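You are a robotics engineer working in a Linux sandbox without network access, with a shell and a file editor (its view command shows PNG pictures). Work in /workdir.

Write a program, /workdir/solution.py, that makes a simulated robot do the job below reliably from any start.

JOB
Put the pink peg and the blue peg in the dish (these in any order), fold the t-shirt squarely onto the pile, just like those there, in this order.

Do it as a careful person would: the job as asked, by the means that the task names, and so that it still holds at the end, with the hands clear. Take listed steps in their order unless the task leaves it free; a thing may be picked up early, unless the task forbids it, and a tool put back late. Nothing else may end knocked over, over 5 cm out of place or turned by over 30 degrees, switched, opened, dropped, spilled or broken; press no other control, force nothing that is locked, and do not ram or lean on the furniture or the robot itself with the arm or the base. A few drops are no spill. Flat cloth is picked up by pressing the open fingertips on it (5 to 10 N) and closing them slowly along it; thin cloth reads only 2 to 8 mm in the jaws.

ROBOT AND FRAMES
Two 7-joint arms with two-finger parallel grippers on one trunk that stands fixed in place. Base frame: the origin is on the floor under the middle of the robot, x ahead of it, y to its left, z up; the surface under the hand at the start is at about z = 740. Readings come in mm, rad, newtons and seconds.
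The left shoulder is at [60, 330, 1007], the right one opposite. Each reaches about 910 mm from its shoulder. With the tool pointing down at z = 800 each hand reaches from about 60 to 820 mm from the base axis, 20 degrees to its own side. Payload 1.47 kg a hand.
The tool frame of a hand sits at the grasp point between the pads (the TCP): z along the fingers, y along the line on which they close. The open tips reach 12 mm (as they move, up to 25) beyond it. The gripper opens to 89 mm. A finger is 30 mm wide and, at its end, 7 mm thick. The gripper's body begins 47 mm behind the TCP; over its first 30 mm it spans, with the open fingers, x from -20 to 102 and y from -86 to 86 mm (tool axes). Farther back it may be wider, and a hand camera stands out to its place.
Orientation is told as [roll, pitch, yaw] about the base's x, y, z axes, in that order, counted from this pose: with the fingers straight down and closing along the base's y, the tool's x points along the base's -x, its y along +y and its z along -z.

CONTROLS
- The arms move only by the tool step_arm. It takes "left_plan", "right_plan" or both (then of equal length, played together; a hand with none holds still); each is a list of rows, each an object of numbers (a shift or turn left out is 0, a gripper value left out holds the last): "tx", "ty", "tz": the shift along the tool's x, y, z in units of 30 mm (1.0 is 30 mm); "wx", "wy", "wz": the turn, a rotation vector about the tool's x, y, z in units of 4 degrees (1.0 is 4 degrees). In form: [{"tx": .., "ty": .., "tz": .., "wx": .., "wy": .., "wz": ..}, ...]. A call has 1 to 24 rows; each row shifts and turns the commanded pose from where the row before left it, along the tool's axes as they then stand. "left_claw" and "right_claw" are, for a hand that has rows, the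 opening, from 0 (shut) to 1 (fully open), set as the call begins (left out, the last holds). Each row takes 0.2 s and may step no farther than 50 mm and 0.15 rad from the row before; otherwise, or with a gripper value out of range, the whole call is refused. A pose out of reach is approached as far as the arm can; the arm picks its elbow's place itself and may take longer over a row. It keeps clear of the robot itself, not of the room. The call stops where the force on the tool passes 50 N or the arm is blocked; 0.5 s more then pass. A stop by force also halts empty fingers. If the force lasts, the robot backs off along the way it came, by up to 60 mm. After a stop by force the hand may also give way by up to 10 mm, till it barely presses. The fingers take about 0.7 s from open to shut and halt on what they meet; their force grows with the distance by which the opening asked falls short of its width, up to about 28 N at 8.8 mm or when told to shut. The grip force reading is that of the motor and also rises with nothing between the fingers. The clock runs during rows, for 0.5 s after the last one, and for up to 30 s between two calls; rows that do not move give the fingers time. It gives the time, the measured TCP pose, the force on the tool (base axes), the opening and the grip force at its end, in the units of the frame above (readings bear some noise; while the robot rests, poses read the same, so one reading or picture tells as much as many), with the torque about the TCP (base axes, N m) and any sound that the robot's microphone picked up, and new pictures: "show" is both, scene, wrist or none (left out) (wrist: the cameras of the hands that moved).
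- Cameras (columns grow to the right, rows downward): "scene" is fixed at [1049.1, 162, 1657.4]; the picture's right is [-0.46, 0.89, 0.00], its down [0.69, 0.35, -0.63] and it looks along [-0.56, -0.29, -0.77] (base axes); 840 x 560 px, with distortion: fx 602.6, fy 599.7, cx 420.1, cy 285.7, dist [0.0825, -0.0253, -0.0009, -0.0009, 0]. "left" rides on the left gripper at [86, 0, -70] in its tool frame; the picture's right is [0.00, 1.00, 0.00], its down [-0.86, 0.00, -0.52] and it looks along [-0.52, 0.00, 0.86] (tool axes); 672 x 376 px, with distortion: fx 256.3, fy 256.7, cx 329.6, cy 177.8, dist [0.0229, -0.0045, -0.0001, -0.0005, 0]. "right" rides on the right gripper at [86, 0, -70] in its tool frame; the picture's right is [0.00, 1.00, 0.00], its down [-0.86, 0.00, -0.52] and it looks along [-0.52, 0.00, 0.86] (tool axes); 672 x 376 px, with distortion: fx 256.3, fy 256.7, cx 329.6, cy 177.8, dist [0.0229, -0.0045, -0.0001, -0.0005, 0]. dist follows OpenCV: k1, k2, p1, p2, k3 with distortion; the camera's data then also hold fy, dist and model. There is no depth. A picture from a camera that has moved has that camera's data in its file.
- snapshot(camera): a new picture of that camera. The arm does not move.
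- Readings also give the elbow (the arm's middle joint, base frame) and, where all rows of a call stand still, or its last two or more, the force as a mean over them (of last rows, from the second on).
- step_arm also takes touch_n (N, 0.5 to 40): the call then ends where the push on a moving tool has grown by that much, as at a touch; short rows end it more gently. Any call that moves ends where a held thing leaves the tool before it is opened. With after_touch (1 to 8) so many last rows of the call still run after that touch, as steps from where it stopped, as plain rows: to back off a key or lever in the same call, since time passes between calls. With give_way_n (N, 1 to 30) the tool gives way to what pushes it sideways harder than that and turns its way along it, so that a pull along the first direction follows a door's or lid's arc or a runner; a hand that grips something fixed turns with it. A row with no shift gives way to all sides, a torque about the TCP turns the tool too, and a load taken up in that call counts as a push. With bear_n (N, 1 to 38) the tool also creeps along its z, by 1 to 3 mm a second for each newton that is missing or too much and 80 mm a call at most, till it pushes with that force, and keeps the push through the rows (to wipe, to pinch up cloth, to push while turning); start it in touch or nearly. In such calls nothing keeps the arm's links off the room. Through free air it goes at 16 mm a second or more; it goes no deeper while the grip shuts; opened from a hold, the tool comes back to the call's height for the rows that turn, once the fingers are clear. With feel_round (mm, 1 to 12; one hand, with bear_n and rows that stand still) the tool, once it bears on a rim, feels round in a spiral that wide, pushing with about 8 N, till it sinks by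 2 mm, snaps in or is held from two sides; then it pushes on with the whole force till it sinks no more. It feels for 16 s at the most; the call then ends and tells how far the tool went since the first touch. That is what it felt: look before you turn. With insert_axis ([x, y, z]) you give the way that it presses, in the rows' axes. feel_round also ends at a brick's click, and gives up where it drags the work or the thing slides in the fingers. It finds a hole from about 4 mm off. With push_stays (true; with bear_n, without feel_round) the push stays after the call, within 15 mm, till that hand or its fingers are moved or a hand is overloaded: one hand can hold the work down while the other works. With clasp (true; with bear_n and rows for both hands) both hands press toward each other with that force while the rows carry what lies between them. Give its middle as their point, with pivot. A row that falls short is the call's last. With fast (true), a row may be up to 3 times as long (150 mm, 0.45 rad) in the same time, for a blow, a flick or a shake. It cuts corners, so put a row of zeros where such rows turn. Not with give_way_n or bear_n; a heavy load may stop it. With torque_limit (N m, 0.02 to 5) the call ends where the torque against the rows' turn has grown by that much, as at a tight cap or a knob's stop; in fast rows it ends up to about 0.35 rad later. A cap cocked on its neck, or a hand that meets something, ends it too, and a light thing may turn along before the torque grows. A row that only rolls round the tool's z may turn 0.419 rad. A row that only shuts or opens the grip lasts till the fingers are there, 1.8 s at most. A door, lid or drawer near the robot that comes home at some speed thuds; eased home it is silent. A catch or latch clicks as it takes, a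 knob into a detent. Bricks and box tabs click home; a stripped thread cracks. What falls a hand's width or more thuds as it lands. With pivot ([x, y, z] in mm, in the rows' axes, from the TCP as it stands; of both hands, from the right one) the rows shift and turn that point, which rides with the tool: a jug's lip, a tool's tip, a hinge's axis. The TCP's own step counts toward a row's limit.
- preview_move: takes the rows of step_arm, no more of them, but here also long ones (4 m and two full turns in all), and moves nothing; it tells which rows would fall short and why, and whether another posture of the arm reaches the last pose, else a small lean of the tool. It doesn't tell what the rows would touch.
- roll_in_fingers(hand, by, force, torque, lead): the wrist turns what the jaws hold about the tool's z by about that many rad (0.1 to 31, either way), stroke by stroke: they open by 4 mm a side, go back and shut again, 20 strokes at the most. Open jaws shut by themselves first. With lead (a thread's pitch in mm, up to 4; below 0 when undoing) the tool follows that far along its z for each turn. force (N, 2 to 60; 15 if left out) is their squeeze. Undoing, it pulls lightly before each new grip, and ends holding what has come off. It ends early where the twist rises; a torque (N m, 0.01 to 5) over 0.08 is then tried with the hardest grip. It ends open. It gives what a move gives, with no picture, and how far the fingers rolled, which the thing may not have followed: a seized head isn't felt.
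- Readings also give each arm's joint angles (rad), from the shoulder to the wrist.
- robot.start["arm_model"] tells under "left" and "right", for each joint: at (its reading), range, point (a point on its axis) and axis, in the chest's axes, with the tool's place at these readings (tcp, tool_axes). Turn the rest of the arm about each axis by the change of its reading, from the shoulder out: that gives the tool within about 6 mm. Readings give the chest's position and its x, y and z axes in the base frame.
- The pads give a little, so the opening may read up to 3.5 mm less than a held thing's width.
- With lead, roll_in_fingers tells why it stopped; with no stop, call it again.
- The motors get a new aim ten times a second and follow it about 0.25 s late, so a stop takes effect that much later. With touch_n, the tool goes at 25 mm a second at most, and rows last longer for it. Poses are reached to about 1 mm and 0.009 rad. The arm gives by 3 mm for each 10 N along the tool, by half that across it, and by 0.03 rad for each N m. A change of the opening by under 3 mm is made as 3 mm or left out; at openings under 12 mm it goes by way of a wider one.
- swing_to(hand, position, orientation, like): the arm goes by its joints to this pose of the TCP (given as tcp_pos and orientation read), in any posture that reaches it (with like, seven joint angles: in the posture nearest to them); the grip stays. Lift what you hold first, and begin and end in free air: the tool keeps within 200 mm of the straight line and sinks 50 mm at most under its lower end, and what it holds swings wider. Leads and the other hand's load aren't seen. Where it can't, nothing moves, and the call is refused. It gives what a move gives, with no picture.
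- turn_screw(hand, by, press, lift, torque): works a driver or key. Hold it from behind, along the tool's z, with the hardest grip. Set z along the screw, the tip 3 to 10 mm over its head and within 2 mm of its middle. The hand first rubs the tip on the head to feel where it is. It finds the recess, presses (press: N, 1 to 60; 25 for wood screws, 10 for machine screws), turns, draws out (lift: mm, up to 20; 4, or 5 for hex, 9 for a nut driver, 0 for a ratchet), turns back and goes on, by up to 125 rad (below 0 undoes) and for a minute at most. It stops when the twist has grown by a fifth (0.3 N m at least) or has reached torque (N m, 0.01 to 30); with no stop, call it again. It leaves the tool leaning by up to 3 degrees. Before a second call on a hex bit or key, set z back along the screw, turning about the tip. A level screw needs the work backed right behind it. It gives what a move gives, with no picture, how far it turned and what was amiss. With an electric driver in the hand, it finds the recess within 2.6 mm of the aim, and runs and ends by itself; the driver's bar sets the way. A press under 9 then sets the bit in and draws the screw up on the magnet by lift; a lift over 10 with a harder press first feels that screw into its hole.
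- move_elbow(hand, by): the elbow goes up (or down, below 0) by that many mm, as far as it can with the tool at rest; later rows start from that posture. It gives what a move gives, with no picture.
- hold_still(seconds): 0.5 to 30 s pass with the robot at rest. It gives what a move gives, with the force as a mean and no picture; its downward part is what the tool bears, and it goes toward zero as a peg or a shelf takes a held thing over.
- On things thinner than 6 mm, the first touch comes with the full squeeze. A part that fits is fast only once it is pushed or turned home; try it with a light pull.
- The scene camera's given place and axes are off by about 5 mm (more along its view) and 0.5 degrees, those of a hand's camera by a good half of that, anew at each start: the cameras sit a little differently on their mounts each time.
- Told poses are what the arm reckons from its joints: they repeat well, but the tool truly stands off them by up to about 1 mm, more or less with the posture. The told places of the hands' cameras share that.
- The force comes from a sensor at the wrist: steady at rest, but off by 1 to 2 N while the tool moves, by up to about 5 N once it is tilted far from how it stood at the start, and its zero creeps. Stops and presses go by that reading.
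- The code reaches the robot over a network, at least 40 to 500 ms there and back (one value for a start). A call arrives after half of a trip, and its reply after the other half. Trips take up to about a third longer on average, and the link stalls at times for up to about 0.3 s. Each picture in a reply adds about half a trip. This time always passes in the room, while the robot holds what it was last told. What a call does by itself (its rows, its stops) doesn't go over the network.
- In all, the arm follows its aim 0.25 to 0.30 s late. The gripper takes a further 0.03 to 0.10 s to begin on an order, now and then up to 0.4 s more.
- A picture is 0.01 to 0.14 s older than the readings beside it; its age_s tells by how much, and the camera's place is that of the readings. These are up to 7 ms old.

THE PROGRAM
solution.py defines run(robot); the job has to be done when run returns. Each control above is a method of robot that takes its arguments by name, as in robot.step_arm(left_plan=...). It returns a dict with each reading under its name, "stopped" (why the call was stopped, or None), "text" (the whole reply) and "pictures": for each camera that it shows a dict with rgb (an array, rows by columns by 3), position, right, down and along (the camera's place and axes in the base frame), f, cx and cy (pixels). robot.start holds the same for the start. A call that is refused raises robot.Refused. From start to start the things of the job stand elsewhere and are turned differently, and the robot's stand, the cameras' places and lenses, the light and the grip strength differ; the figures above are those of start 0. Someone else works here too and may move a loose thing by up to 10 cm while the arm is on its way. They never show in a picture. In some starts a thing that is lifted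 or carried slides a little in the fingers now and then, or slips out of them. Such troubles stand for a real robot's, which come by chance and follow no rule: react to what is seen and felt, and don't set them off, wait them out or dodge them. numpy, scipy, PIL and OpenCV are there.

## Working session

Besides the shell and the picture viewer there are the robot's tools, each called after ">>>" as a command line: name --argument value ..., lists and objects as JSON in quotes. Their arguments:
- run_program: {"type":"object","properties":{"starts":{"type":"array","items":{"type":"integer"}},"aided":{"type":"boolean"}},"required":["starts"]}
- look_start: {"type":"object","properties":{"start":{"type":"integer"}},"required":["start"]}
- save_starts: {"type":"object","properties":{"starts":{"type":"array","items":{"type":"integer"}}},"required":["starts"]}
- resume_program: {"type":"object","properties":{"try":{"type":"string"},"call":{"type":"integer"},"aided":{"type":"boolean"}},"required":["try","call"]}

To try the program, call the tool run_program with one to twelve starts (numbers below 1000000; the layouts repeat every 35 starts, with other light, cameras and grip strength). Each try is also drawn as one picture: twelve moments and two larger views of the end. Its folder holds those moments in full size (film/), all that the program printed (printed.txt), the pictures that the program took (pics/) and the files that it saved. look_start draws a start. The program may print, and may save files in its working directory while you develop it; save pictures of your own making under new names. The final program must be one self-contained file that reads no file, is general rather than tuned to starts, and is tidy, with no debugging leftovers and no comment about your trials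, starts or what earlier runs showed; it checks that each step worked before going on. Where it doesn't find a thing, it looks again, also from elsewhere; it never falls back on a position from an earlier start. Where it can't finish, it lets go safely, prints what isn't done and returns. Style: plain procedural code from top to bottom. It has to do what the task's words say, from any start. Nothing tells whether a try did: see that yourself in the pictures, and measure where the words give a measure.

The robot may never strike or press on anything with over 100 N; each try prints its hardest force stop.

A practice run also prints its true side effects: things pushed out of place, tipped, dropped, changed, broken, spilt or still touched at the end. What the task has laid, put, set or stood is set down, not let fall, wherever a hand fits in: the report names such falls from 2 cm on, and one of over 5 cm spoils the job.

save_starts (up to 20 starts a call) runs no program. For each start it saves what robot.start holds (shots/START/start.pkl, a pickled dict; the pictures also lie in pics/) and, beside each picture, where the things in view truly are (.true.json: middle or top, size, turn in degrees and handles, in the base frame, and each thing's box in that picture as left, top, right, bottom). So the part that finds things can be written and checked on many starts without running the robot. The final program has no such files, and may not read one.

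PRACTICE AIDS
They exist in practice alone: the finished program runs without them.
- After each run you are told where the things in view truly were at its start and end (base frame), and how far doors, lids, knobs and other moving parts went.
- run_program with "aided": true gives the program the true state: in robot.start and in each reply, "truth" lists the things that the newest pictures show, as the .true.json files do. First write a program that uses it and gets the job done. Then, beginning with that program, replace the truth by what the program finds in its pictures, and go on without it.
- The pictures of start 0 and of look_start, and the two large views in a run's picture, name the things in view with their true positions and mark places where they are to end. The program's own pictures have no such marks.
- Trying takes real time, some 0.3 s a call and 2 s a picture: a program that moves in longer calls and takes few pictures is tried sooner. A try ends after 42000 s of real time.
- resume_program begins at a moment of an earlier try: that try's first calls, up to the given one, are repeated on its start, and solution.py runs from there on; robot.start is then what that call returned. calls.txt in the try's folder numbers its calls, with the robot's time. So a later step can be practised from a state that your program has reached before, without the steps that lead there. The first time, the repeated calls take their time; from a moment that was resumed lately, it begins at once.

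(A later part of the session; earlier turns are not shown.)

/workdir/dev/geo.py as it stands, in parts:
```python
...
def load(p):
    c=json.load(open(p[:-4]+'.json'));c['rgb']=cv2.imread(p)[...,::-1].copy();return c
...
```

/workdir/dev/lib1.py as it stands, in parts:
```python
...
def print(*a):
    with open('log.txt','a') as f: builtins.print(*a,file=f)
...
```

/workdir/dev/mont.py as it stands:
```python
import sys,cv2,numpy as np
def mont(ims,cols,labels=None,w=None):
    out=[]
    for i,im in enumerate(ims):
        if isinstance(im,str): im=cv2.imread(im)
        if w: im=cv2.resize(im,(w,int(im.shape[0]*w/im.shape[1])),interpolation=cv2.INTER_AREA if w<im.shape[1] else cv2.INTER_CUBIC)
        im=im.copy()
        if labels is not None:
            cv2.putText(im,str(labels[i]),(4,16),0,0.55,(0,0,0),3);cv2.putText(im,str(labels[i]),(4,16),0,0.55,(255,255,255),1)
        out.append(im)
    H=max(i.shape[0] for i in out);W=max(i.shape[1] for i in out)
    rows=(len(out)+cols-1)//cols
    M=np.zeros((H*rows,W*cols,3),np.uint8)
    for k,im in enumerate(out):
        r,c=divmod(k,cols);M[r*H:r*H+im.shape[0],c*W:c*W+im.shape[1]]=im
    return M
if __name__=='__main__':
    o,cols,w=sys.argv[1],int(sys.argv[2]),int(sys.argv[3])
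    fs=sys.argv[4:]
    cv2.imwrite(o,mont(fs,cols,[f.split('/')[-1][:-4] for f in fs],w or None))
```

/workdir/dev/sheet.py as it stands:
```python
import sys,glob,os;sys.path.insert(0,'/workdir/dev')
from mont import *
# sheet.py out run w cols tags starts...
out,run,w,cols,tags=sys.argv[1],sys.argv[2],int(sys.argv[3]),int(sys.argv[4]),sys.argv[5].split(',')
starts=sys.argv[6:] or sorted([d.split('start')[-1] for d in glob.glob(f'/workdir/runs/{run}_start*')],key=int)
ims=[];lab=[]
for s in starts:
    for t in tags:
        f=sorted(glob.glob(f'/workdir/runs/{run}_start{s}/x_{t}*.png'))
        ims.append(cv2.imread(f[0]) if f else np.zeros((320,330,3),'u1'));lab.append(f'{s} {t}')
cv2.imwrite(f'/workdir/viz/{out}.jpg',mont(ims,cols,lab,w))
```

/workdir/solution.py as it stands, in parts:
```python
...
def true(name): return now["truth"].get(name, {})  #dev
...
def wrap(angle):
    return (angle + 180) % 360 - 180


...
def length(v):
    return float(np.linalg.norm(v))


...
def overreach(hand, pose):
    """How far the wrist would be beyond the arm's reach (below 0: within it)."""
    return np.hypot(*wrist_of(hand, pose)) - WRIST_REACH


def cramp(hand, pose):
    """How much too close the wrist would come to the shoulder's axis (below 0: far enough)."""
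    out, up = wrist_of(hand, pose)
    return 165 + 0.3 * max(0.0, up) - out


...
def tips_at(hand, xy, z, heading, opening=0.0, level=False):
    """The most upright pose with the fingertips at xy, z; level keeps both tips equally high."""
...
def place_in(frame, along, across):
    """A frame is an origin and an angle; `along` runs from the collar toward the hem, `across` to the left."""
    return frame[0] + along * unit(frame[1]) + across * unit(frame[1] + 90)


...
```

View /workdir/viz/a.jpg

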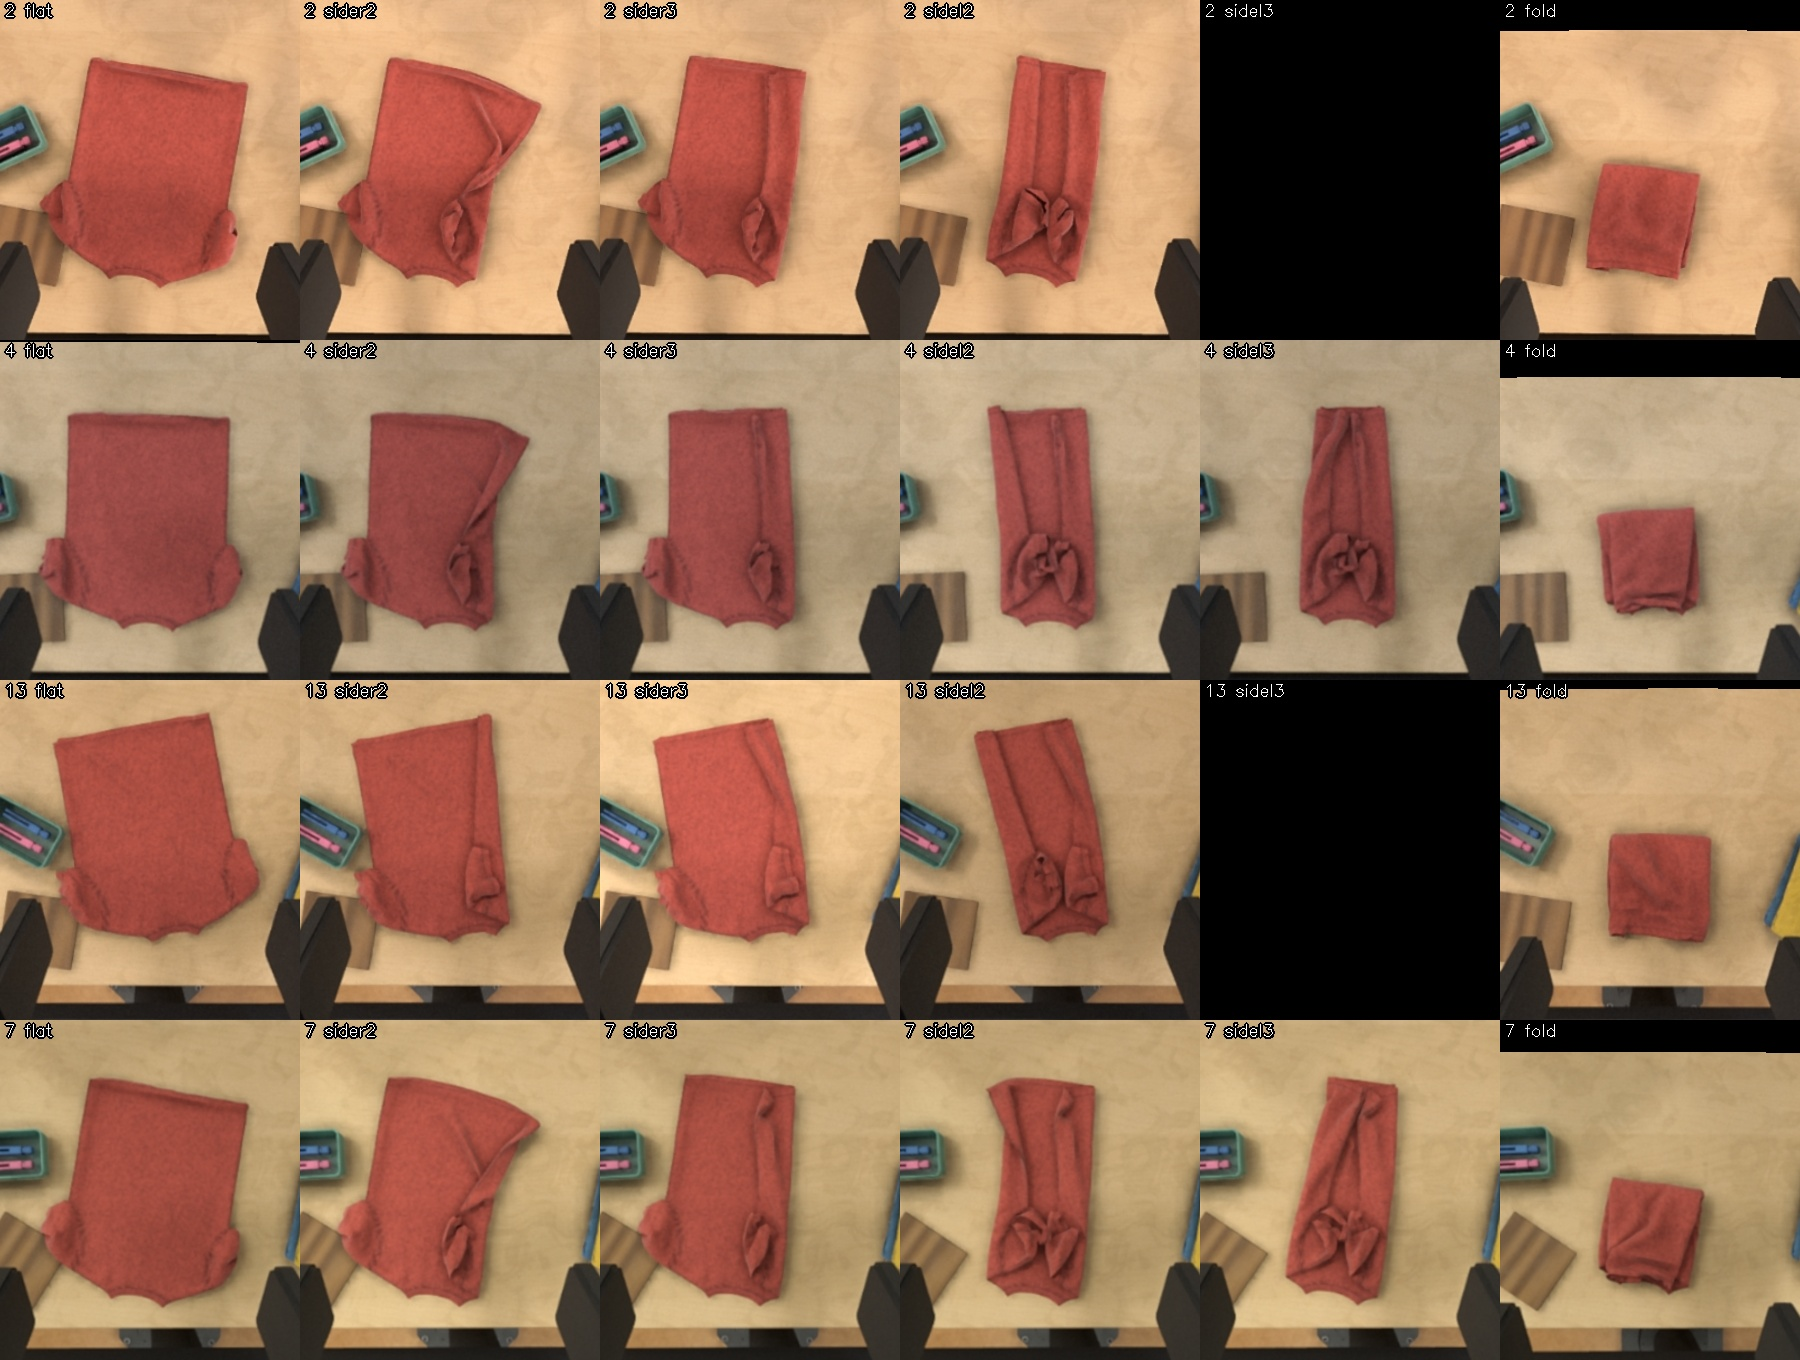

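```bash
cd /workdir && ls -d runs/012_* | xargs -n1 basename | tr '\n' ' '; ls runs/012_start0/x_* runs/012_start3/x_* 2>/dev/null | xargs -n1 basename | tr '\n' ' '; for d in runs/012_*; do echo $d $(ls $d/x_* | xargs -n1 basename | sed 's/x_//;s/.png//' | sort -t_ -k2 -n | tr '\n' ' '); done
```

```text
012_start0 012_start18 012_start19 012_start26 012_start29 012_start3 012_start30 012_start31 012_start32 012_start5 012_start8 012_start9 x_F_03.png x_drag_02.png x_flat_04.png x_fold_09.png x_heap_01.png x_pile_10.png x_sidel2_07.png x_sidel3_08.png x_sider2_05.png x_sider3_06.png x_F_03.png x_drag_02.png x_flat_04.png x_fold_09.png x_heap_01.png x_pile_10.png x_sidel2_07.png x_sidel3_08.png x_sider2_05.png x_sider3_06.png runs/012_start0 heap_01 drag_02 F_03 flat_04 sider2_05 sider3_06 sidel2_07 sidel3_08 fold_09 pile_10
runs/012_start18 heap_01 drag_02 F_03 flat_04 sider2_05 sider3_06 sidel2_07 sidel3_08 fold_09 pile_10
runs/012_start19 heap_01 drag_02 F_03 flat_04 sider2_05 sider3_06 sidel2_07 sidel3_08 fold_09 pile_10
runs/012_start26 heap_01 drag_02 F_03 flat_04 sider2_05 sider3_06 sidel2_07 sidel3_08 fold_09 pile_10
runs/012_start29 heap_01 drag_02 F_03 flat_04 sider2_05 sider3_06 sidel2_07 sidel3_08 fold_09 pile_10
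runs/012_start3 heap_01 drag_02 F_03 flat_04 sider2_05 sider3_06 sidel2_07 sidel3_08 fold_09 pile_10
runs/012_start30 heap_01 drag_02 F_03 flat_04 sider2_05 sider3_06 sidel2_07 sidel3_08 sidel3_09 fold_10 pile_11
runs/012_start31 heap_01 drag_02 F_03 flat_04 sider2_05 sider3_06 sidel2_07 sidel3_08 fold_09 pile_10
runs/012_start32 heap_01 drag_02 F_03 flat_04 sider2_05 sider3_06 sidel2_07 sidel3_08 fold_09 pile_10
runs/012_start5 heap_01 drag_02 F_03 flat_04 sider2_05 sider3_06 sidel2_07 sidel3_08 sidel3_09 fold_10 pile_11
runs/012_start8 heap_01 drag_02 F_03 flat_04 sider2_05 sider3_06 sidel2_07 sidel3_08 fold_09 pile_10
runs/012_start9 heap_01 drag_02 F_03 flat_04 sider2_05 sider3_06 sidel2_07 sidel3_08 fold_09 pile_10
```

```bash
cd /workdir && rm -f viz/a.jpg; python dev/sheet.py a 012 260 7 flat,sider2,sider3,sidel2,sidel3,fold,pile 0 3 9 18 26 31
```

```text
(no output)
```

View /workdir/viz/a.jpg

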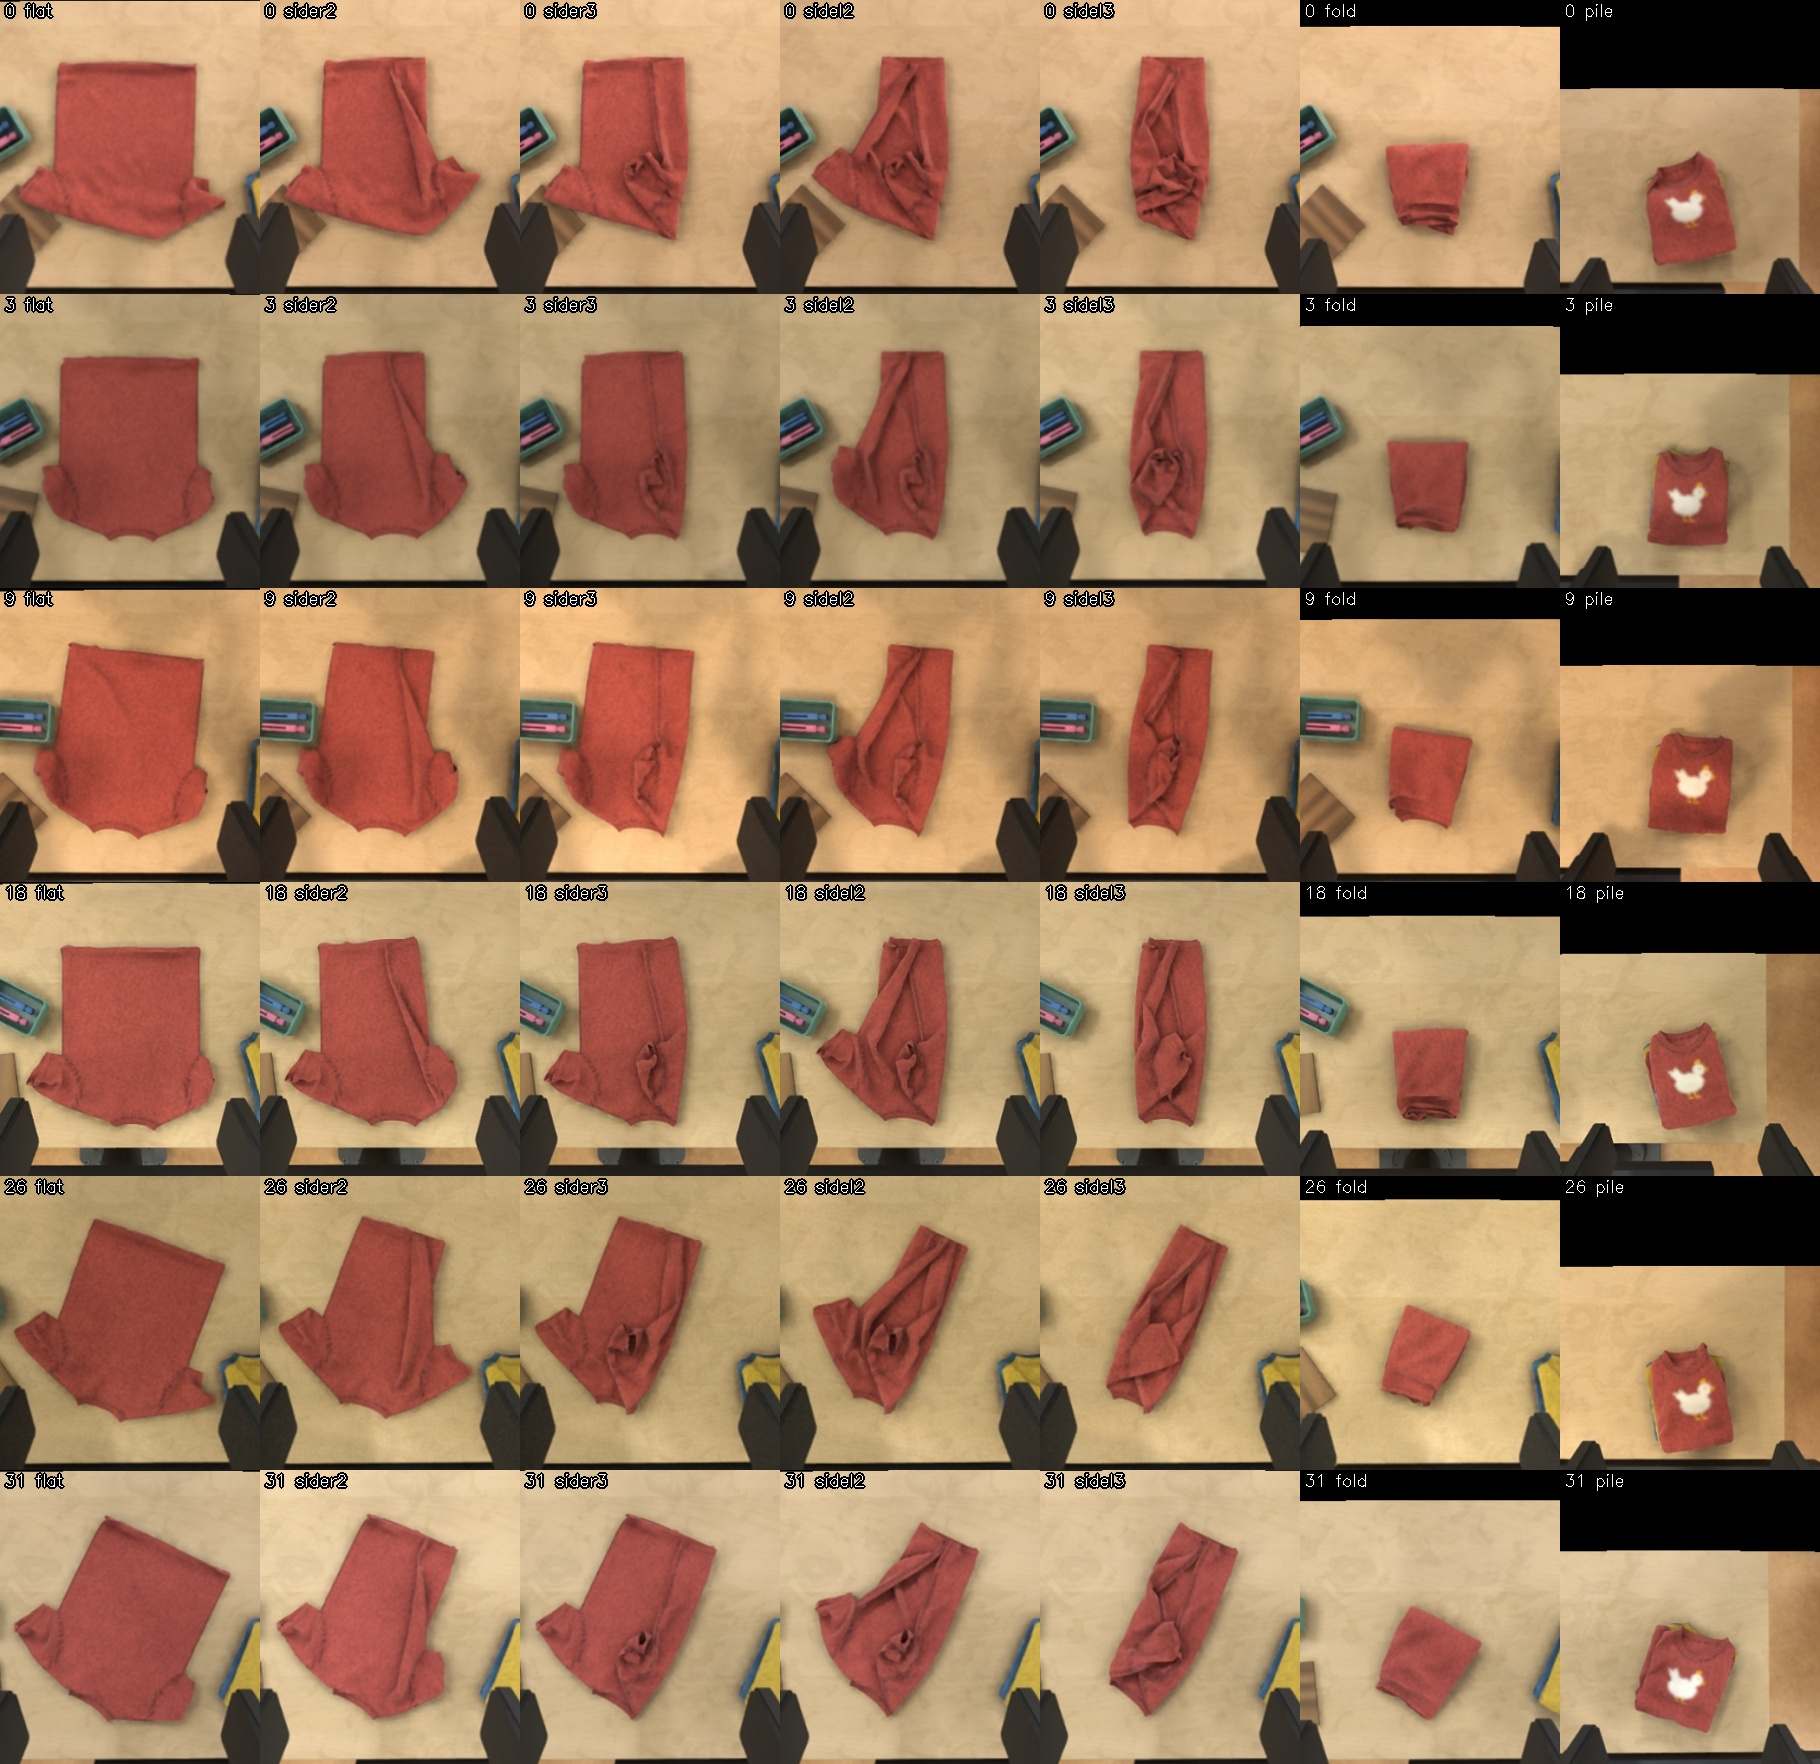

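```bash
cd /workdir && ls shots | head -50 | tr '\n' ' '; ls shots/0 shots/0/pics; cat > /tmp/r.py <<'E'
import json,glob,numpy as np,sys
sys.path.insert(0,'/workdir')
import solution as S
for s in range(35):
    t=None
    for f in glob.glob(f'/workdir/shots/{s}/pics/*.true.json'):
        d=json.load(open(f))
        d=d if isinstance(d,list) else d.get('things',d)
        for x in d:
            if x['name']=='folded yellow t-shirt': t=x
    if t is None: print(s,'none'); continue
    c=np.array(t['centre'][:2]); fr=(c,S.wrap(2*(t['yaw']+90))/2)
    out=[]
    for along,h in ((95,20),(-110,215),(133,245)):
        p=S.tips_at('left',S.place_in(fr,along,62),782+h,fr[1]+90)
        out.append((int(S.length(p[4:])),int(S.overreach('left',p))))
    p=S.tips_at('right',S.place_in(fr,-110,-62),782+215,fr[1]-90)
    print(s,c,round(fr[1]),out,int(S.length(p[4:])),int(S.cramp('right',p)))
E
python /tmp/r.py; grep -A12 "^PACKET" runs/014_start7/log.txt | cut -c1-200
```

```text
0 1 10 11 12 13 14 15 16 17 18 19 2 20 21 22 23 24 25 26 27 28 29 3 30 31 32 33 34 35 36 37 38 39 4 5 6 7 8 9 shots/0:
pics
start.pkl

shots/0/pics:
000_left.json
000_left.png
000_left.true.json
000_right.json
000_right.png
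000_right.true.json
000_scene.json
000_scene.png
000_scene.true.json
0 [ 353. -369.] 8 [(7, -2), (7, -5), (22, -1)] 22 -11
1 [ 385. -436.] 3 [(27, -2), (20, -6), (42, -5)] 10 -4
2 [ 340. -440.] -3 [(25, 0), (17, -10), (40, -1)] 20 -9
3 [ 384. -492.] -5 [(52, 0), (27, -1), (67, 0)] 5 -1
4 [ 374. -331.] -22 [(17, -9), (0, -29), (35, -7)] 27 -1
5 [ 403. -331.] 3 [(10, -7), (2, -8), (25, -2)] 17 -7
6 [ 396. -109.] 4 [(0, -130), (0, -172), (0, -31)] 10 -1
7 [ 449. -283.] -11 [(12, 0), (0, -32), (32, -10)] 12 -6
8 [388.  10.] 16 [(0, -228), (0, -241), (0, -115)] 0 -26
9 [ 386. -486.] -5 [(50, -1), (27, -6), (65, -2)] 7 -10
10 [ 387. -454.] -18 [(50, -3), (17, -2), (67, 0)] 15 -1
11 [ 330. -396.] -2 [(14, -4), (7, -2), (29, -2)] 27 -12
12 [ 431. -332.] -8 [(17, -1), (2, -10), (35, -4)] 15 -7
13 [ 417. -334.] -22 [(22, -2), (0, -11), (40, -1)] 20 -6
14 [ 352. -591.] -13 [(55, 85), (47, -3), (75, 86)] 0 -22
15 [ 454. -320.] 31 [(2, -3), (12, -2), (17, -9)] 0 -26
16 [ 361. -293.] 5 [(0, -19), (0, -38), (15, -10)] 27 -11
17 [ 336. -476.] -4 [(35, -2), (22, -3), (50, -4)] 15 -6
18 [ 402. -398.] 14 [(17, -7), (17, -5), (29, -2)] 7 -8
19 [ 411. -578.] 19 [(55, 38), (75, 8), (75, 21)] 0 -114
20 [ 430. -371.] -27 [(35, 0), (5, -1), (54, -2)] 17 -9
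21 [ 453. -343.] -6 [(22, -3), (5, -2), (40, -7)] 10 -9
22 [ 350. -433.] 13 [(17, -2), (20, 0), (32, -10)] 12 -9
23 [ 353. -319.] -6 [(5, -4), (0, -32), (22, -6)] 30 -5
24 [ 364. -353.] 10 [(5, -2), (5, -1), (20, 0)] 20 -4
25 [ 354. -176.] -12 [(0, -82), (0, -153), (5, -9)] 25 -7
26 [ 331. -109.] 8 [(0, -185), (0, -190), (0, -81)] 22 -10
27 [ 349. -295.] -7 [(0, -1), (0, -55), (17, 0)] 32 -9
28 [ 334. -330.] -4 [(5, -9), (0, -25), (20, -1)] 32 -6
29 [431.   8.] 30 [(0, -218), (0, -203), (0, -111)] 0 -63
30 [ 433. -355.] -26 [(32, -5), (2, -1), (50, -1)] 17 -10
31 [378.  53.] -24 [(0, -192), (5, -259), (0, -76)] 0 -98
32 [ 435. -405.] -2 [(29, 0), (14, -1), (47, -7)] 7 -8
33 [ 375. -276.] -20 [(4, 0), (0, -73), (24, -8)] 27 -5
34 [ 449. -196.] -9 [(0, -8), (0, -97), (17, -2)] 10 -10
PACKET [498.1, 98.6] -9.5 210.3 [185.1, 191.4, 191.0, 188.7, 186.1] PILE [446.4, -279.3] -10.6 [449.0, -283.0, 771.0] -101.0
#170 swin t=322.3 real=7  
#171 swin t=325.3 real=6  
#172 step t=326.9 real=4 l [517, 158, 808, 80, 0, 0] F[0.1, 0.1, -0.1] w44.2 r [500, 36, 810, -99, 0, 0] F[-0.1, -0.1, 0.2] w44.2  
#173 step t=329.6 real=65 l [517, 158, 774, 80, 0, 0] F[0.4, -0.2, 1.3] w44.2 stopped in row 10 (left hand): the force on the tool changed by as much as was asked; the commanded  
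#174 step t=332.3 real=82 r [500, 36, 774, -99, 0, 0] F[0.2, -0.1, 2.4] w44.2 stopped in row 10 (right hand): the force on the tool changed by as much as was asked; the commanded 
#175 step t=333.3 real=28 l [517, 158, 772, 81, 0, 0] F[0.5, -0.1, 3.1] w44.2 r [500, 36, 773, -99, 0, 0] F[-0.1, -0.5, 4.3] w44.2  
#176 step t=334.6 real=56 l [518, 157, 774, 81, 0, 0] F[-0.3, -0.2, 6.1] w5.8 r [501, 37, 775, -99, 0, 0] F[-0.5, 0.6, 6.3] w5.8  
#177 step t=337.4 real=97 l [430, 173, 1065, 81, 0, 0] F[0.3, -0.6, -0.9] w5.8 r [409, 50, 1064, -99, 0, 0] F[0.3, 0.3, -0.5] w5.8  
#178 step t=342.0 real=128 l [578, -233, 1054, 79, 20, -22] F[0.7, -1.8, -0.2] w5.1 r [562, -364, 1052, -101, 0, 0] F[0.2, 1.1, 0.1] w5.8  
#179 hold t=343.2 real=33  
#180 step t=346.6 real=94 l [377, -202, 827, 80, 1, 0] F[0.7, -0.5, 1.1] w5.1 r [353, -324, 826, -101, 0, 0] F[1.0, 0.3, 0.8] w5.8  
#181 step t=348.8 real=53 l [376, -203, 825, 80, 0, 0] F[-0.1, 0.0, 0.0] w44.5 r [353, -324, 826, -101, 0, 0] F[0.0, -0.1, 0.1] w43.5  
```

```bash
cd /workdir && cat > /tmp/w.py <<'E'
import re,glob,sys
for d in sorted(glob.glob('/workdir/runs/01[34]_start*')):
    out=[];prev={}
    L=open(d+'/log.txt').read().splitlines()
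    seen=False
    for l in L:
        if l.startswith('FRAME'): seen=True
        if not seen: continue
        if l.startswith(('STRIP','PACKET','SLEEVES','NECK')): out.append(l.split()[0][:3])
        m=re.findall(r' ([lr]) \[(-?\d+), (-?\d+), (\d+),[^\]]*\] F\[[^\]]*\] w([\d.]+)',l)
        o=[]
        for h,x,y,z,w in m:
            w=float(w)
            if w<15 and prev.get(h,99)>15: o.append(f'{w}@{int(z)-764}')
            prev[h]=w
        if o: out.append('/'.join(o))
    print(d[-11:],*out)
E
python /tmp/w.py
```

```text
/013_start0 2.9@4 SLE 7.2@4/3.6@3 3.6@3/3.6@3 NEC 4.0@4/3.6@3 NEC 2.5@7 3.2@3 2.5@7 3.6@3 STR 3.6@6/3.2@5 PAC 7.6@11/6.5@10
013_start10 3.2@2 SLE 3.2@0/4.9@3 3.6@3/3.6@3 NEC 2.9@6 5.6@3 3.6@5 2.3@3 STR 3.6@3/3.6@5 PAC 7.9@10/8.5@10
013_start18 3.6@1 SLE 3.2@1/4.8@1 3.2@3/3.6@2 NEC 4.4@4 4.4@2 2.8@5 4.0@3 STR 3.6@5/3.6@3 PAC 7.2@10/7.2@8
013_start26 4.9@2 SLE 4.0@2/3.2@3 3.2@3/3.6@3 NEC 3.6@8 5.2@3 2.0@3 2.3@3 STR 4.0@4/3.2@8 PAC 6.5@9/7.2@12
013_start29 3.0@2 SLE 3.0@0/3.4@5 2.3@3/2.3@3 NEC 2.7@3/2.3@4 NEC 2.7@4 3.0@3 3.4@5 2.3@3 STR 2.7@4/2.3@4 PAC 6.5@11/4.9@11
/013_start3 5.2@5 SLE 4.4@2/3.6@4 3.1@4/4.0@4 NEC 5.2@8 4.8@4 3.1@7 2.3@3 STR 3.6@7/4.0@5 PAC 8.4@9/6.7@11
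013_start30 5.4@3 SLE 4.1@2/5.4@1 3.1@3/3.7@2 NEC 4.1@4/4.1@2 NEC 2.4@4 2.7@1 4.1@6 3.7@3 STR 3.1@7/2.7@3 PAC 7.5@11/8.2@10
013_start31 3.1@5 SLE 3.1@1/2.8@5 3.7@3/3.7@4 NEC 3.1@6 4.7@3 3.1@6 2.8@3 STR 4.3@7/4.7@7 PAC 8.1@9/7.8@12
013_start32 2.8@2 SLE 3.6@2/3.6@3 3.6@4/3.6@3 NEC 3.1@8/3.6@3 NEC 5.9@5 3.1@3 2.0@10 2.5@4 STR 2.0@5/2.8@4 PAC 7.6@10/8.1@10
/013_start5 3.6@2 SLE 3.1@1/3.6@3 3.1@3/3.1@3 NEC 4.8@7 4.8@3 1.9@10 1.9@5 STR 2.9@5/3.1@5 PAC 7.9@9/6.7@10
/013_start8 3.1@4 SLE 3.6@3/2.8@6 2.5@4/2.5@4 NEC 5.9@4 4.5@4 2.0@4 3.9@7 STR 3.1@6/2.5@5 PAC 5.3@12/6.4@12
/013_start9 3.5@5 SLE 4.1@4/4.1@4 2.9@2/2.9@4 NEC 2.9@6/3.2@4 NEC 4.1@7 5.5@4 2.3@4 4.1@6 STR 0.0@14/3.5@5
/014_start1 3.6@4 SLE 5.5@5/4.1@4 4.1@3/3.6@3 NEC 3.6@6 2.9@3 5.3@5 STR 4.1@6/3.1@5 PAC 7.2@11/7.7@11
014_start13 3.3@4 SLE 3.7@3/3.3@4 3.0@3/3.0@3 NEC 1.5@5 4.1@7 3.0@9 STR 3.3@5/4.4@8 PAC 6.7@11/6.7@11
014_start14 3.2@3 SLE 2.9@0/4.7@4 3.2@2/3.6@4 NEC 3.6@8 3.2@4 2.5@6 2.5@4 STR 3.2@5/3.6@6 PAC 8.3@9/7.2@11
014_start16 3.2@4 SLE 3.6@2/3.2@3 3.6@3/4.0@3 NEC 4.4@6 4.0@6 5.1@4 2.9@3 STR 3.6@5/2.9@8 PAC 8.4@10/8.4@10
014_start19 3.2@3 SLE 3.2@2/3.6@3 3.2@3/3.6@3 NEC 3.2@6 2.9@3 3.2@4 2.9@3 STR 2.9@8/3.2@5 PAC 8.0@11/7.2@10
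/014_start2 3.3@2 SLE 3.7@2/3.7@3 3.3@3/3.7@3 NEC 8.1@7 3.0@3 3.0@5 STR 4.4@8/3.7@5 PAC 7.0@10/6.7@10
014_start24 2.8@2 SLE 3.1@1/3.7@3 2.8@3/2.5@3 NEC 4.3@6 2.5@3 1.6@7 1.9@4 STR 5.3@5/4.7@8 PAC 8.4@10/8.1@10 PAC 7.1@50/6.8@50
014_start33 3.2@2 SLE 3.2@0/3.6@3 3.6@3/4.0@3 NEC 2.3@4 4.9@5 0.0@8 2.3@6 2.3@2 STR 4.3@4/5.9@10 PAC 7.9@9/8.5@9 PAC 0.0@144/0.0@92
/014_start4 3.5@3 SLE 4.8@3/2.9@3 3.5@3/2.9@3 NEC 3.2@6 3.5@3 2.6@10 4.5@4 STR 3.5@5/2.6@5 PAC 6.7@11/7.7@10
/014_start6 3.5@3 SLE 3.2@2/3.2@4 3.2@3/2.9@3 NEC 3.8@7 3.8@3 2.6@6 4.5@4 STR 3.5@5/3.2@6 PAC 7.0@12/5.8@10
/014_start7 2.9@2 SLE 3.2@2/3.2@4 3.5@3/3.5@3 NEC 5.8@7 5.1@4 1.9@6 2.6@3 STR 3.2@4/3.2@7 PAC 5.8@10/5.8@11
/014_start9 3.2@4 SLE 3.5@2/3.5@4 3.2@3/2.9@4 NEC 4.1@8 4.9@4 3.5@4 3.5@4 STR 2.9@8/3.5@6 PAC 7.5@10/5.2@10
```

```bash
cd /workdir && cat /tmp/n.py; python /tmp/n.py 014 1 2 4 7 24 33 6 9; grep -A14 "^STRIP" runs/014_start33/log.txt | cut -c1-170;  grep -A14 "^STRIP" runs/014_start1/log.txt | cut -c1-170
```

```text
import sys,re,ast,numpy as np
run=sys.argv[1]
for s in sys.argv[2:]:
    L=open(f'/workdir/runs/{run}_start{s}/log.txt').read().split('\n')
    st=[l for l in L if l.startswith('STRIP')]
    if not st: continue
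    m=re.match(r'STRIP (\[.*?\]) (\S+) (\S+) (\S+)',st[0]); o=np.array(ast.literal_eval(m[1])); a=np.radians(float(m[2])); ax=np.array([[np.cos(a),np.sin(a)],[-np.sin(a),np.cos(a)]])
    out=[]
    for l in L:
        m2=re.match(r'LOOK (\w+) \d+ (\[\[.*\]\]) (\[.*?\])',l)
        if m2 and m2[1] in('flat','sidel3','fold'):
            c=np.array(ast.literal_eval(m2[2]))[:,:2]; n=np.array(ast.literal_eval(m2[3]))[:2]
            out.append(f"{m2[1]} neck {((n-o)@ax.T).astype(int).tolist()} hem {((c[:2]-o)@ax.T).astype(int).tolist()}")
    print(s,'collar',m[3],'hem',m[4],'|',' | '.join(out[-2:]))
1 collar -211.6 hem 222.5 | flat neck [-205, -8] hem [[211, 157], [208, -155]] | fold neck [-183, -4] hem [[-181, 40], [-171, -19]]
2 collar -214.5 hem 225.0 | flat neck [-202, -10] hem [[208, 163], [218, -152]] | fold neck [-179, -5] hem [[-206, 55], [-189, -20]]
4 collar -209.1 hem 228.9 | sidel3 neck [-197, -6] hem [[211, -3], [203, -23]] | fold neck [-174, -16] hem [[-165, -10], [-154, -29]]
7 collar -209.4 hem 230.6 | sidel3 neck [-195, -12] hem [[211, 0], [192, -41]] | fold neck [-174, -16] hem [[-178, -4], [-151, -27]]
24 collar -211.1 hem 218.8 | sidel3 neck [-194, -25] hem [[198, 15], [204, -3]] | fold neck [-186, -19] hem [[-186, -2], [-202, -24]]
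33 collar -204.0 hem 230.4 | sidel3 neck [-186, -18] hem [[211, 22], [184, -51]] | fold neck [-186, -6] hem [[-205, 9], [-226, -61]]
6 collar -205.2 hem 221.8 | sidel3 neck [-200, -8] hem [[202, 9], [189, -28]] | fold neck [-174, -6] hem [[-161, 3], [-172, -15]]
9 collar -211.3 hem 221.5 | sidel3 neck [-204, -2] hem [[196, 34], [199, -11]] | fold neck [-186, -3] hem [[-166, 9], [-163, -14]]
STRIP [499.3, 76.5] 14.9 -204.0 230.4 93.1 -64.0 [220.1, 220.4]
#170 swin t=274.9 real=5  
#171 swin t=279.4 real=9  
#172 step t=281.2 real=11 l [693, 202, 789, 105, 0, 0] F[0.3, 0.2, 0.2] w44.5 r [719, 83, 791, -115, 11, 23] F[0.2, -0.2, -0.3] w44.5  
#173 step t=283.2 real=37 l [694, 202, 768, 105, 0, 0] F[0.2, 0.2, 1.8] w44.5 stopped in row 7 (left hand): the force on the tool changed by as much as was asked; the com
#174 step t=285.2 real=42 r [719, 84, 774, -115, 11, 23] F[0.5, 0.3, 1.7] w44.5 stopped in row 7 (right hand): the force on the tool changed by as much as was asked; the 
#175 step t=286.1 real=22 l [694, 202, 767, 105, 0, 0] F[-0.4, 0.4, 3.2] w44.5 r [719, 84, 773, -115, 11, 23] F[-0.1, 0.0, 3.4] w44.5  
#176 step t=288.1 real=57 l [694, 201, 768, 105, 0, 0] F[-0.7, -0.4, 5.2] w4.3 r [718, 85, 774, -115, 11, 23] F[0.3, 0.7, 4.3] w5.9  
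#177 step t=292.4 real=141 l [333, 90, 776, 105, 0, 0] F[0.8, 0.6, 4.0] w4.3 r [362, -18, 780, -115, 0, 0] F[2.5, 0.8, 7.2] w5.9  
#178 step t=294.5 real=70 l [333, 90, 776, 105, 1, 0] F[-0.4, 0.3, 0.5] w34.0 r [363, -17, 782, -115, 0, 1] F[0.0, 0.2, 0.3] w34.0  
#179 step t=296.3 real=45 l [308, 84, 893, 105, 0, 0] F[0.2, 0.3, -0.1] w34.4 r [337, -24, 896, -115, 0, 0] F[0.3, -0.1, 0.0] w34.0  
#180 swin t=300.4 real=10  
#181 swin t=303.2 real=6  
#182 step t=304.5 real=4 l [357, 56, 1220, 0, 31, 0] F[-0.4, -0.7, -0.1] w88.7  
#183 snap t=304.5 real=1  PIC
STRIP [492.0, -26.9] 1.5 -211.6 222.5 99.7 -78.0 [216.0, 212.6]
#133 swin t=222.3 real=4  
#134 swin t=225.5 real=6  
#135 step t=227.9 real=11 l [706, 56, 789, 91, 0, -3] F[-0.7, -0.1, 0.2] w43.9 r [705, -75, 789, -88, 0, 0] F[0.1, -0.2, 0.1] w43.9  
#136 step t=229.9 real=38 l [706, 56, 769, 91, 0, -3] F[-0.7, -0.3, 1.5] w43.9 stopped in row 7 (left hand): the force on the tool changed by as much as was asked; the co
#137 step t=231.9 real=46 r [706, -76, 769, -88, 0, 0] F[0.3, 0.0, 1.4] w43.9 stopped in row 7 (right hand): the force on the tool changed by as much as was asked; the co
#138 step t=232.7 real=19 l [706, 56, 769, 91, 0, -3] F[-0.6, 0.1, 2.8] w43.9 r [706, -76, 768, -88, 0, 0] F[-0.4, 0.1, 3.0] w44.4  
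#139 step t=234.0 real=32 l [706, 55, 770, 91, 0, -3] F[-1.2, -0.3, 4.3] w4.1 r [706, -75, 769, -88, 0, 0] F[-0.6, 0.0, 5.5] w3.1  
#140 step t=238.2 real=117 l [322, 34, 777, 92, 0, 0] F[0.8, 0.7, 4.2] w4.1 r [327, -95, 776, -88, 0, 0] F[1.0, -0.2, 1.6] w3.6  
#141 step t=240.3 real=80 l [321, 34, 778, 91, 0, 0] F[-0.8, 0.0, 0.7] w34.1 r [327, -95, 776, -88, 0, 0] F[-0.1, -0.1, 0.5] w33.6  
#142 step t=242.2 real=46 l [295, 34, 894, 91, 0, 0] F[-0.6, 0.1, -0.2] w34.1 r [302, -96, 895, -88, 0, 0] F[0.2, 0.2, -0.1] w33.6  
#143 swin t=245.9 real=8  
#144 swin t=249.0 real=7  
#145 step t=251.2 real=4 r [347, -29, 1220, 0, 31, 0] F[0.0, -0.5, 0.0] w88.8  
#146 snap t=251.2 real=1  PIC
```

```bash
cd /workdir && for s in 3 9 18 8 32 5; do echo == $s; grep -E "^(SIDE|STRIP)" runs/012_start$s/log.txt | cut -c1-200; done; ls runs/012_start3; grep -n "def fold_in" -A48 runs/012_start3/solution.py 2>/dev/null | head -90
```

```text
== 3
SIDE -1 hem True 191.8 158.6 [490.2, -99.7] -0.5 [106, 184, 195, 157, 156, 156, 157] [105, 157, 170, 98, 79, 79, 78] 776.0
SIDE -1 sleeve True -78.6 176.4 [490.2, -99.7] -0.5 [104, 184, 195, 157, 156, 156, 157] [73, 83, 82, 86, 83, 81, 78] 774.0
SIDE 1 hem True 203.9 151.6 [490.2, -101.7] -0.5 [80, 164, 177, 165, 98, 74, 69] [65, 79, 80, 86, 85, 81, 78] 775.0
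SIDE 1 sleeve True -63.8 178.3 [490.2, -101.7] -0.5 [62, 84, 89, 89, 84, 76, 69] [65, 77, 80, 86, 85, 81, 78] 784.0
STRIP [490.3, -99.2] -0.6 -205.8 225.6 67.2 -78.9 [225.3, 228.4]
== 9
SIDE -1 hem True 193.5 156.1 [488.6, -111.5] -7.0 [106, 178, 201, 160, 160, 159, 156] [101, 158, 167, 135, 80, 78, 77] 774.0
SIDE -1 sleeve True -84.1 169.2 [488.6, -111.5] -7.0 [106, 178, 199, 160, 160, 159, 156] [63, 73, 80, 83, 84, 80, 77] 773.0
SIDE 1 hem True 203.2 153.9 [488.5, -112.4] -6.6 [84, 151, 172, 159, 97, 76, 71] [54, 67, 79, 84, 85, 80, 75] 773.0
SIDE 1 sleeve True -63.1 174.8 [488.6, -111.4] -7.1 [69, 77, 84, 90, 87, 79, 72] [55, 67, 78, 83, 86, 80, 75] 788.0
STRIP [489.0, -108.5] -8.6 -204.7 223.2 76.7 -73.0 [221.4, 227.7]
== 18
SIDE -1 hem True 190.0 158.0 [486.0, -36.0] 0.0 [80, 210, 222, 158, 157, 159, 159] [93, 149, 149, 91, 86, 80, 72] 774.0
SIDE -1 sleeve True -92.0 156.0 [486.0, -36.0] 0.0 [80, 210, 222, 158, 159, 159, 159] [65, 73, 81, 87, 86, 80, 72] 776.0
SIDE 1 hem True 208.0 164.0 [486.0, -36.0] -2.3 [60, 137, 195, 174, 94, 74, 71] [71, 76, 84, 88, 85, 81, 72] 776.0
SIDE 1 sleeve True -53.8 199.2 [486.1, -34.1] -2.3 [59, 69, 73, 76, 76, 74, 71] [71, 78, 84, 88, 85, 81, 72] 774.0
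STRIP [485.8, -40.0] -2.6 -200.0 227.5 73.7 -63.0 [229.9, 230.6]
== 8
SIDE -1 hem True 196.2 159.4 [498.7, 314.3] -24.6 [122, 194, 197, 161, 161, 161, 160] [100, 158, 147, 93, 69, 69, 66] 770.0
SIDE -1 sleeve True -100.0 167.1 [499.0, 315.1] -24.6 [121, 193, 196, 160, 161, 161, 160] [64, 73, 78, 76, 75, 72, 67] 783.0
SIDE 1 hem True 202.5 159.9 [499.2, 315.4] -25.7 [88, 159, 186, 118, 91, 82, 80] [65, 74, 79, 76, 75, 72, 68] 783.0
SIDE 1 sleeve True -65.7 182.8 [499.2, 315.4] -25.7 [72, 85, 83, 84, 84, 83, 79] [65, 73, 79, 76, 75, 72, 68] 786.0
STRIP [500.7, 318.6] -26.6 -208.8 223.2 76.9 -67.1 [222.3, 225.9]
== 32
SIDE -1 hem True 190.4 157.2 [496.6, -68.4] -15.8 [99, 172, 194, 158, 155, 156, 157] [93, 149, 166, 135, 80, 80, 75] 774.0
SIDE -1 sleeve True -62.3 166.2 [496.6, -68.4] -15.8 [104, 172, 194, 158, 155, 156, 157] [58, 64, 71, 78, 81, 80, 75] 787.0
SIDE 1 hem True 200.6 152.9 [496.6, -68.1] -17.0 [75, 150, 179, 130, 99, 86, 83] [58, 65, 72, 77, 82, 79, 75] 787.0
SIDE 1 sleeve True -53.9 181.5 [496.6, -68.1] -17.0 [77, 88, 89, 92, 91, 91, 84] [58, 65, 72, 77, 82, 79, 75] 793.0
STRIP [498.6, -61.8] -19.0 -201.2 222.8 84.3 -72.6 [220.9, 227.7]
== 5
SIDE -1 hem True 195.5 158.5 [497.2, 5.3] -7.9 [123, 224, 216, 162, 158, 158, 158] [102, 164, 163, 98, 82, 79, 79] 773.0
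SIDE -1 sleeve True -96.1 168.8 [497.2, 5.3] -7.9 [123, 224, 216, 162, 160, 158, 158] [62, 72, 80, 86, 84, 82, 79] 782.0
SIDE 1 hem True 202.7 158.3 [497.1, 4.8] -9.5 [85, 165, 214, 171, 100, 84, 84] [65, 74, 81, 86, 84, 82, 78] 782.0
SIDE 1 sleeve False -67.4 207.0 [497.1, 4.8] -9.5 [85, 164, 206, 169, 100, 84, 84] [63, 73, 81, 85, 84, 82, 78] 782.0
SIDE 1 sleeve True -69.3 200.0 [497.1, 4.5] -9.4 [73, 77, 74, 80, 84, 84, 82] [62, 73, 81, 85, 86, 82, 78] 780.0
STRIP [496.3, -0.2] -12.7 -212.4 223.2 97.9 -62.4 [221.8, 228.6]
calls.txt
film
film.png
log.txt
pics
printed.txt
solution.py
x_F_03.png
x_drag_02.png
x_flat_04.png
x_fold_09.png
x_heap_01.png
x_pile_10.png
x_sidel2_07.png
x_sidel3_08.png
x_sider2_05.png
x_sider3_06.png
y_top.png
825:def fold_in(frame, side, along, across, to, opening, rest, rise=0.4):
826-    """Pinches the shirt's side at (along, across) and turns it over onto (along, to)."""
827-    grip, goal = place_in(frame, along, side * across), place_in(frame, along, side * to)
828-    hand = min(BOTH, key=lambda hand: max(reach_to(hand, grip), reach_to(hand, goal) - 70, 690) - side * OUTWARD[hand])
829-    done = pinch({hand: (grip, frame[1])}, opening, thick=25) and turn_over({hand: goal}, rest, rise)
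830-    let_go([hand], -side * 12 * unit(frame[1] + 90), 30)
831-    return done
832-
833-
834-def sleeve_of(frame, outline, side):
835-    """Where along the frame the sleeve on that side stands out farthest, and how far."""
836-    alongs = ends_of(frame, outline)[0] + np.arange(60, 160, 4)
837-    edge = np.convolve(side_edge(frame, outline, side, alongs), np.ones(7) / 7, "valid")
838-    return alongs[3 + edge.argmax()], edge.max()
839-
840-
841-def fold_sides(frame, outline):
842-    """Folds both sides onto the back. Gives the frame and the outline of the strip, or None."""
843-    stations = np.linspace(-30, 180, 15)
844-    for side in (-1, 1):
845-        sleeve = sleeve_of(frame, outline, side)[1]
846-        for k, part in enumerate(("hem", "sleeve")):
847-            now["tag"] = "side" + "rl"[side > 0] + str(k + 2)  #dev
848-            for inset, opening in ((8, 24), (12, 36)):
849-                if part == "hem":
850-                    along = ends_of(frame, outline)[1] - 20
851-                    edge = side_edge(frame, outline, side, [along])[0]
852-                    done = fold_in(frame, side, along, edge - inset, 152 - edge + inset, opening, 11)
853-                else:
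854-                    along, edge = sleeve_of(frame, outline, side)
855-                    done = fold_in(frame, side, along, edge - inset, 180 - sleeve + inset, opening, 20)
856-                before, outline = outline, find_shirt(frame[0])
857-                if outline is None:
858-                    return None
859-                moved = side_edge(frame, outline, -side, stations) - side_edge(frame, before, -side, stations)
860-                frame = shifted(frame, stations, -side * moved)
861-                note("SIDE", side, part, done, along, edge, frame[0], frame[1], *[side_edge(frame, outline, s, np.linspace(-180, 180, 7)).astype(int) for s in (1, -1)], true("red t-shirt").get("top_z"))  #dev
862-                if done:
863-                    break
864-    return frame, outline
865-
866-
867-def fold_hem(frame, outline, size):
868-    """Turns the hem's half of the strip over toward the collar, so that the packet is `size` long."""
869-    collar, hem = ends_of(frame, outline)
870-    frame = centred(frame, outline, collar + 50, collar + size)
871-    right, left = np.median(spans(seen_from(frame, outline), 1, [hem - 15, hem - 25, hem - 35]), axis=0)
872-    half = np.clip((left - right) / 2 - 22, 54, 65)
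873-    places = [(left + right) / 2 + side * half for side in (1, -1)]
```

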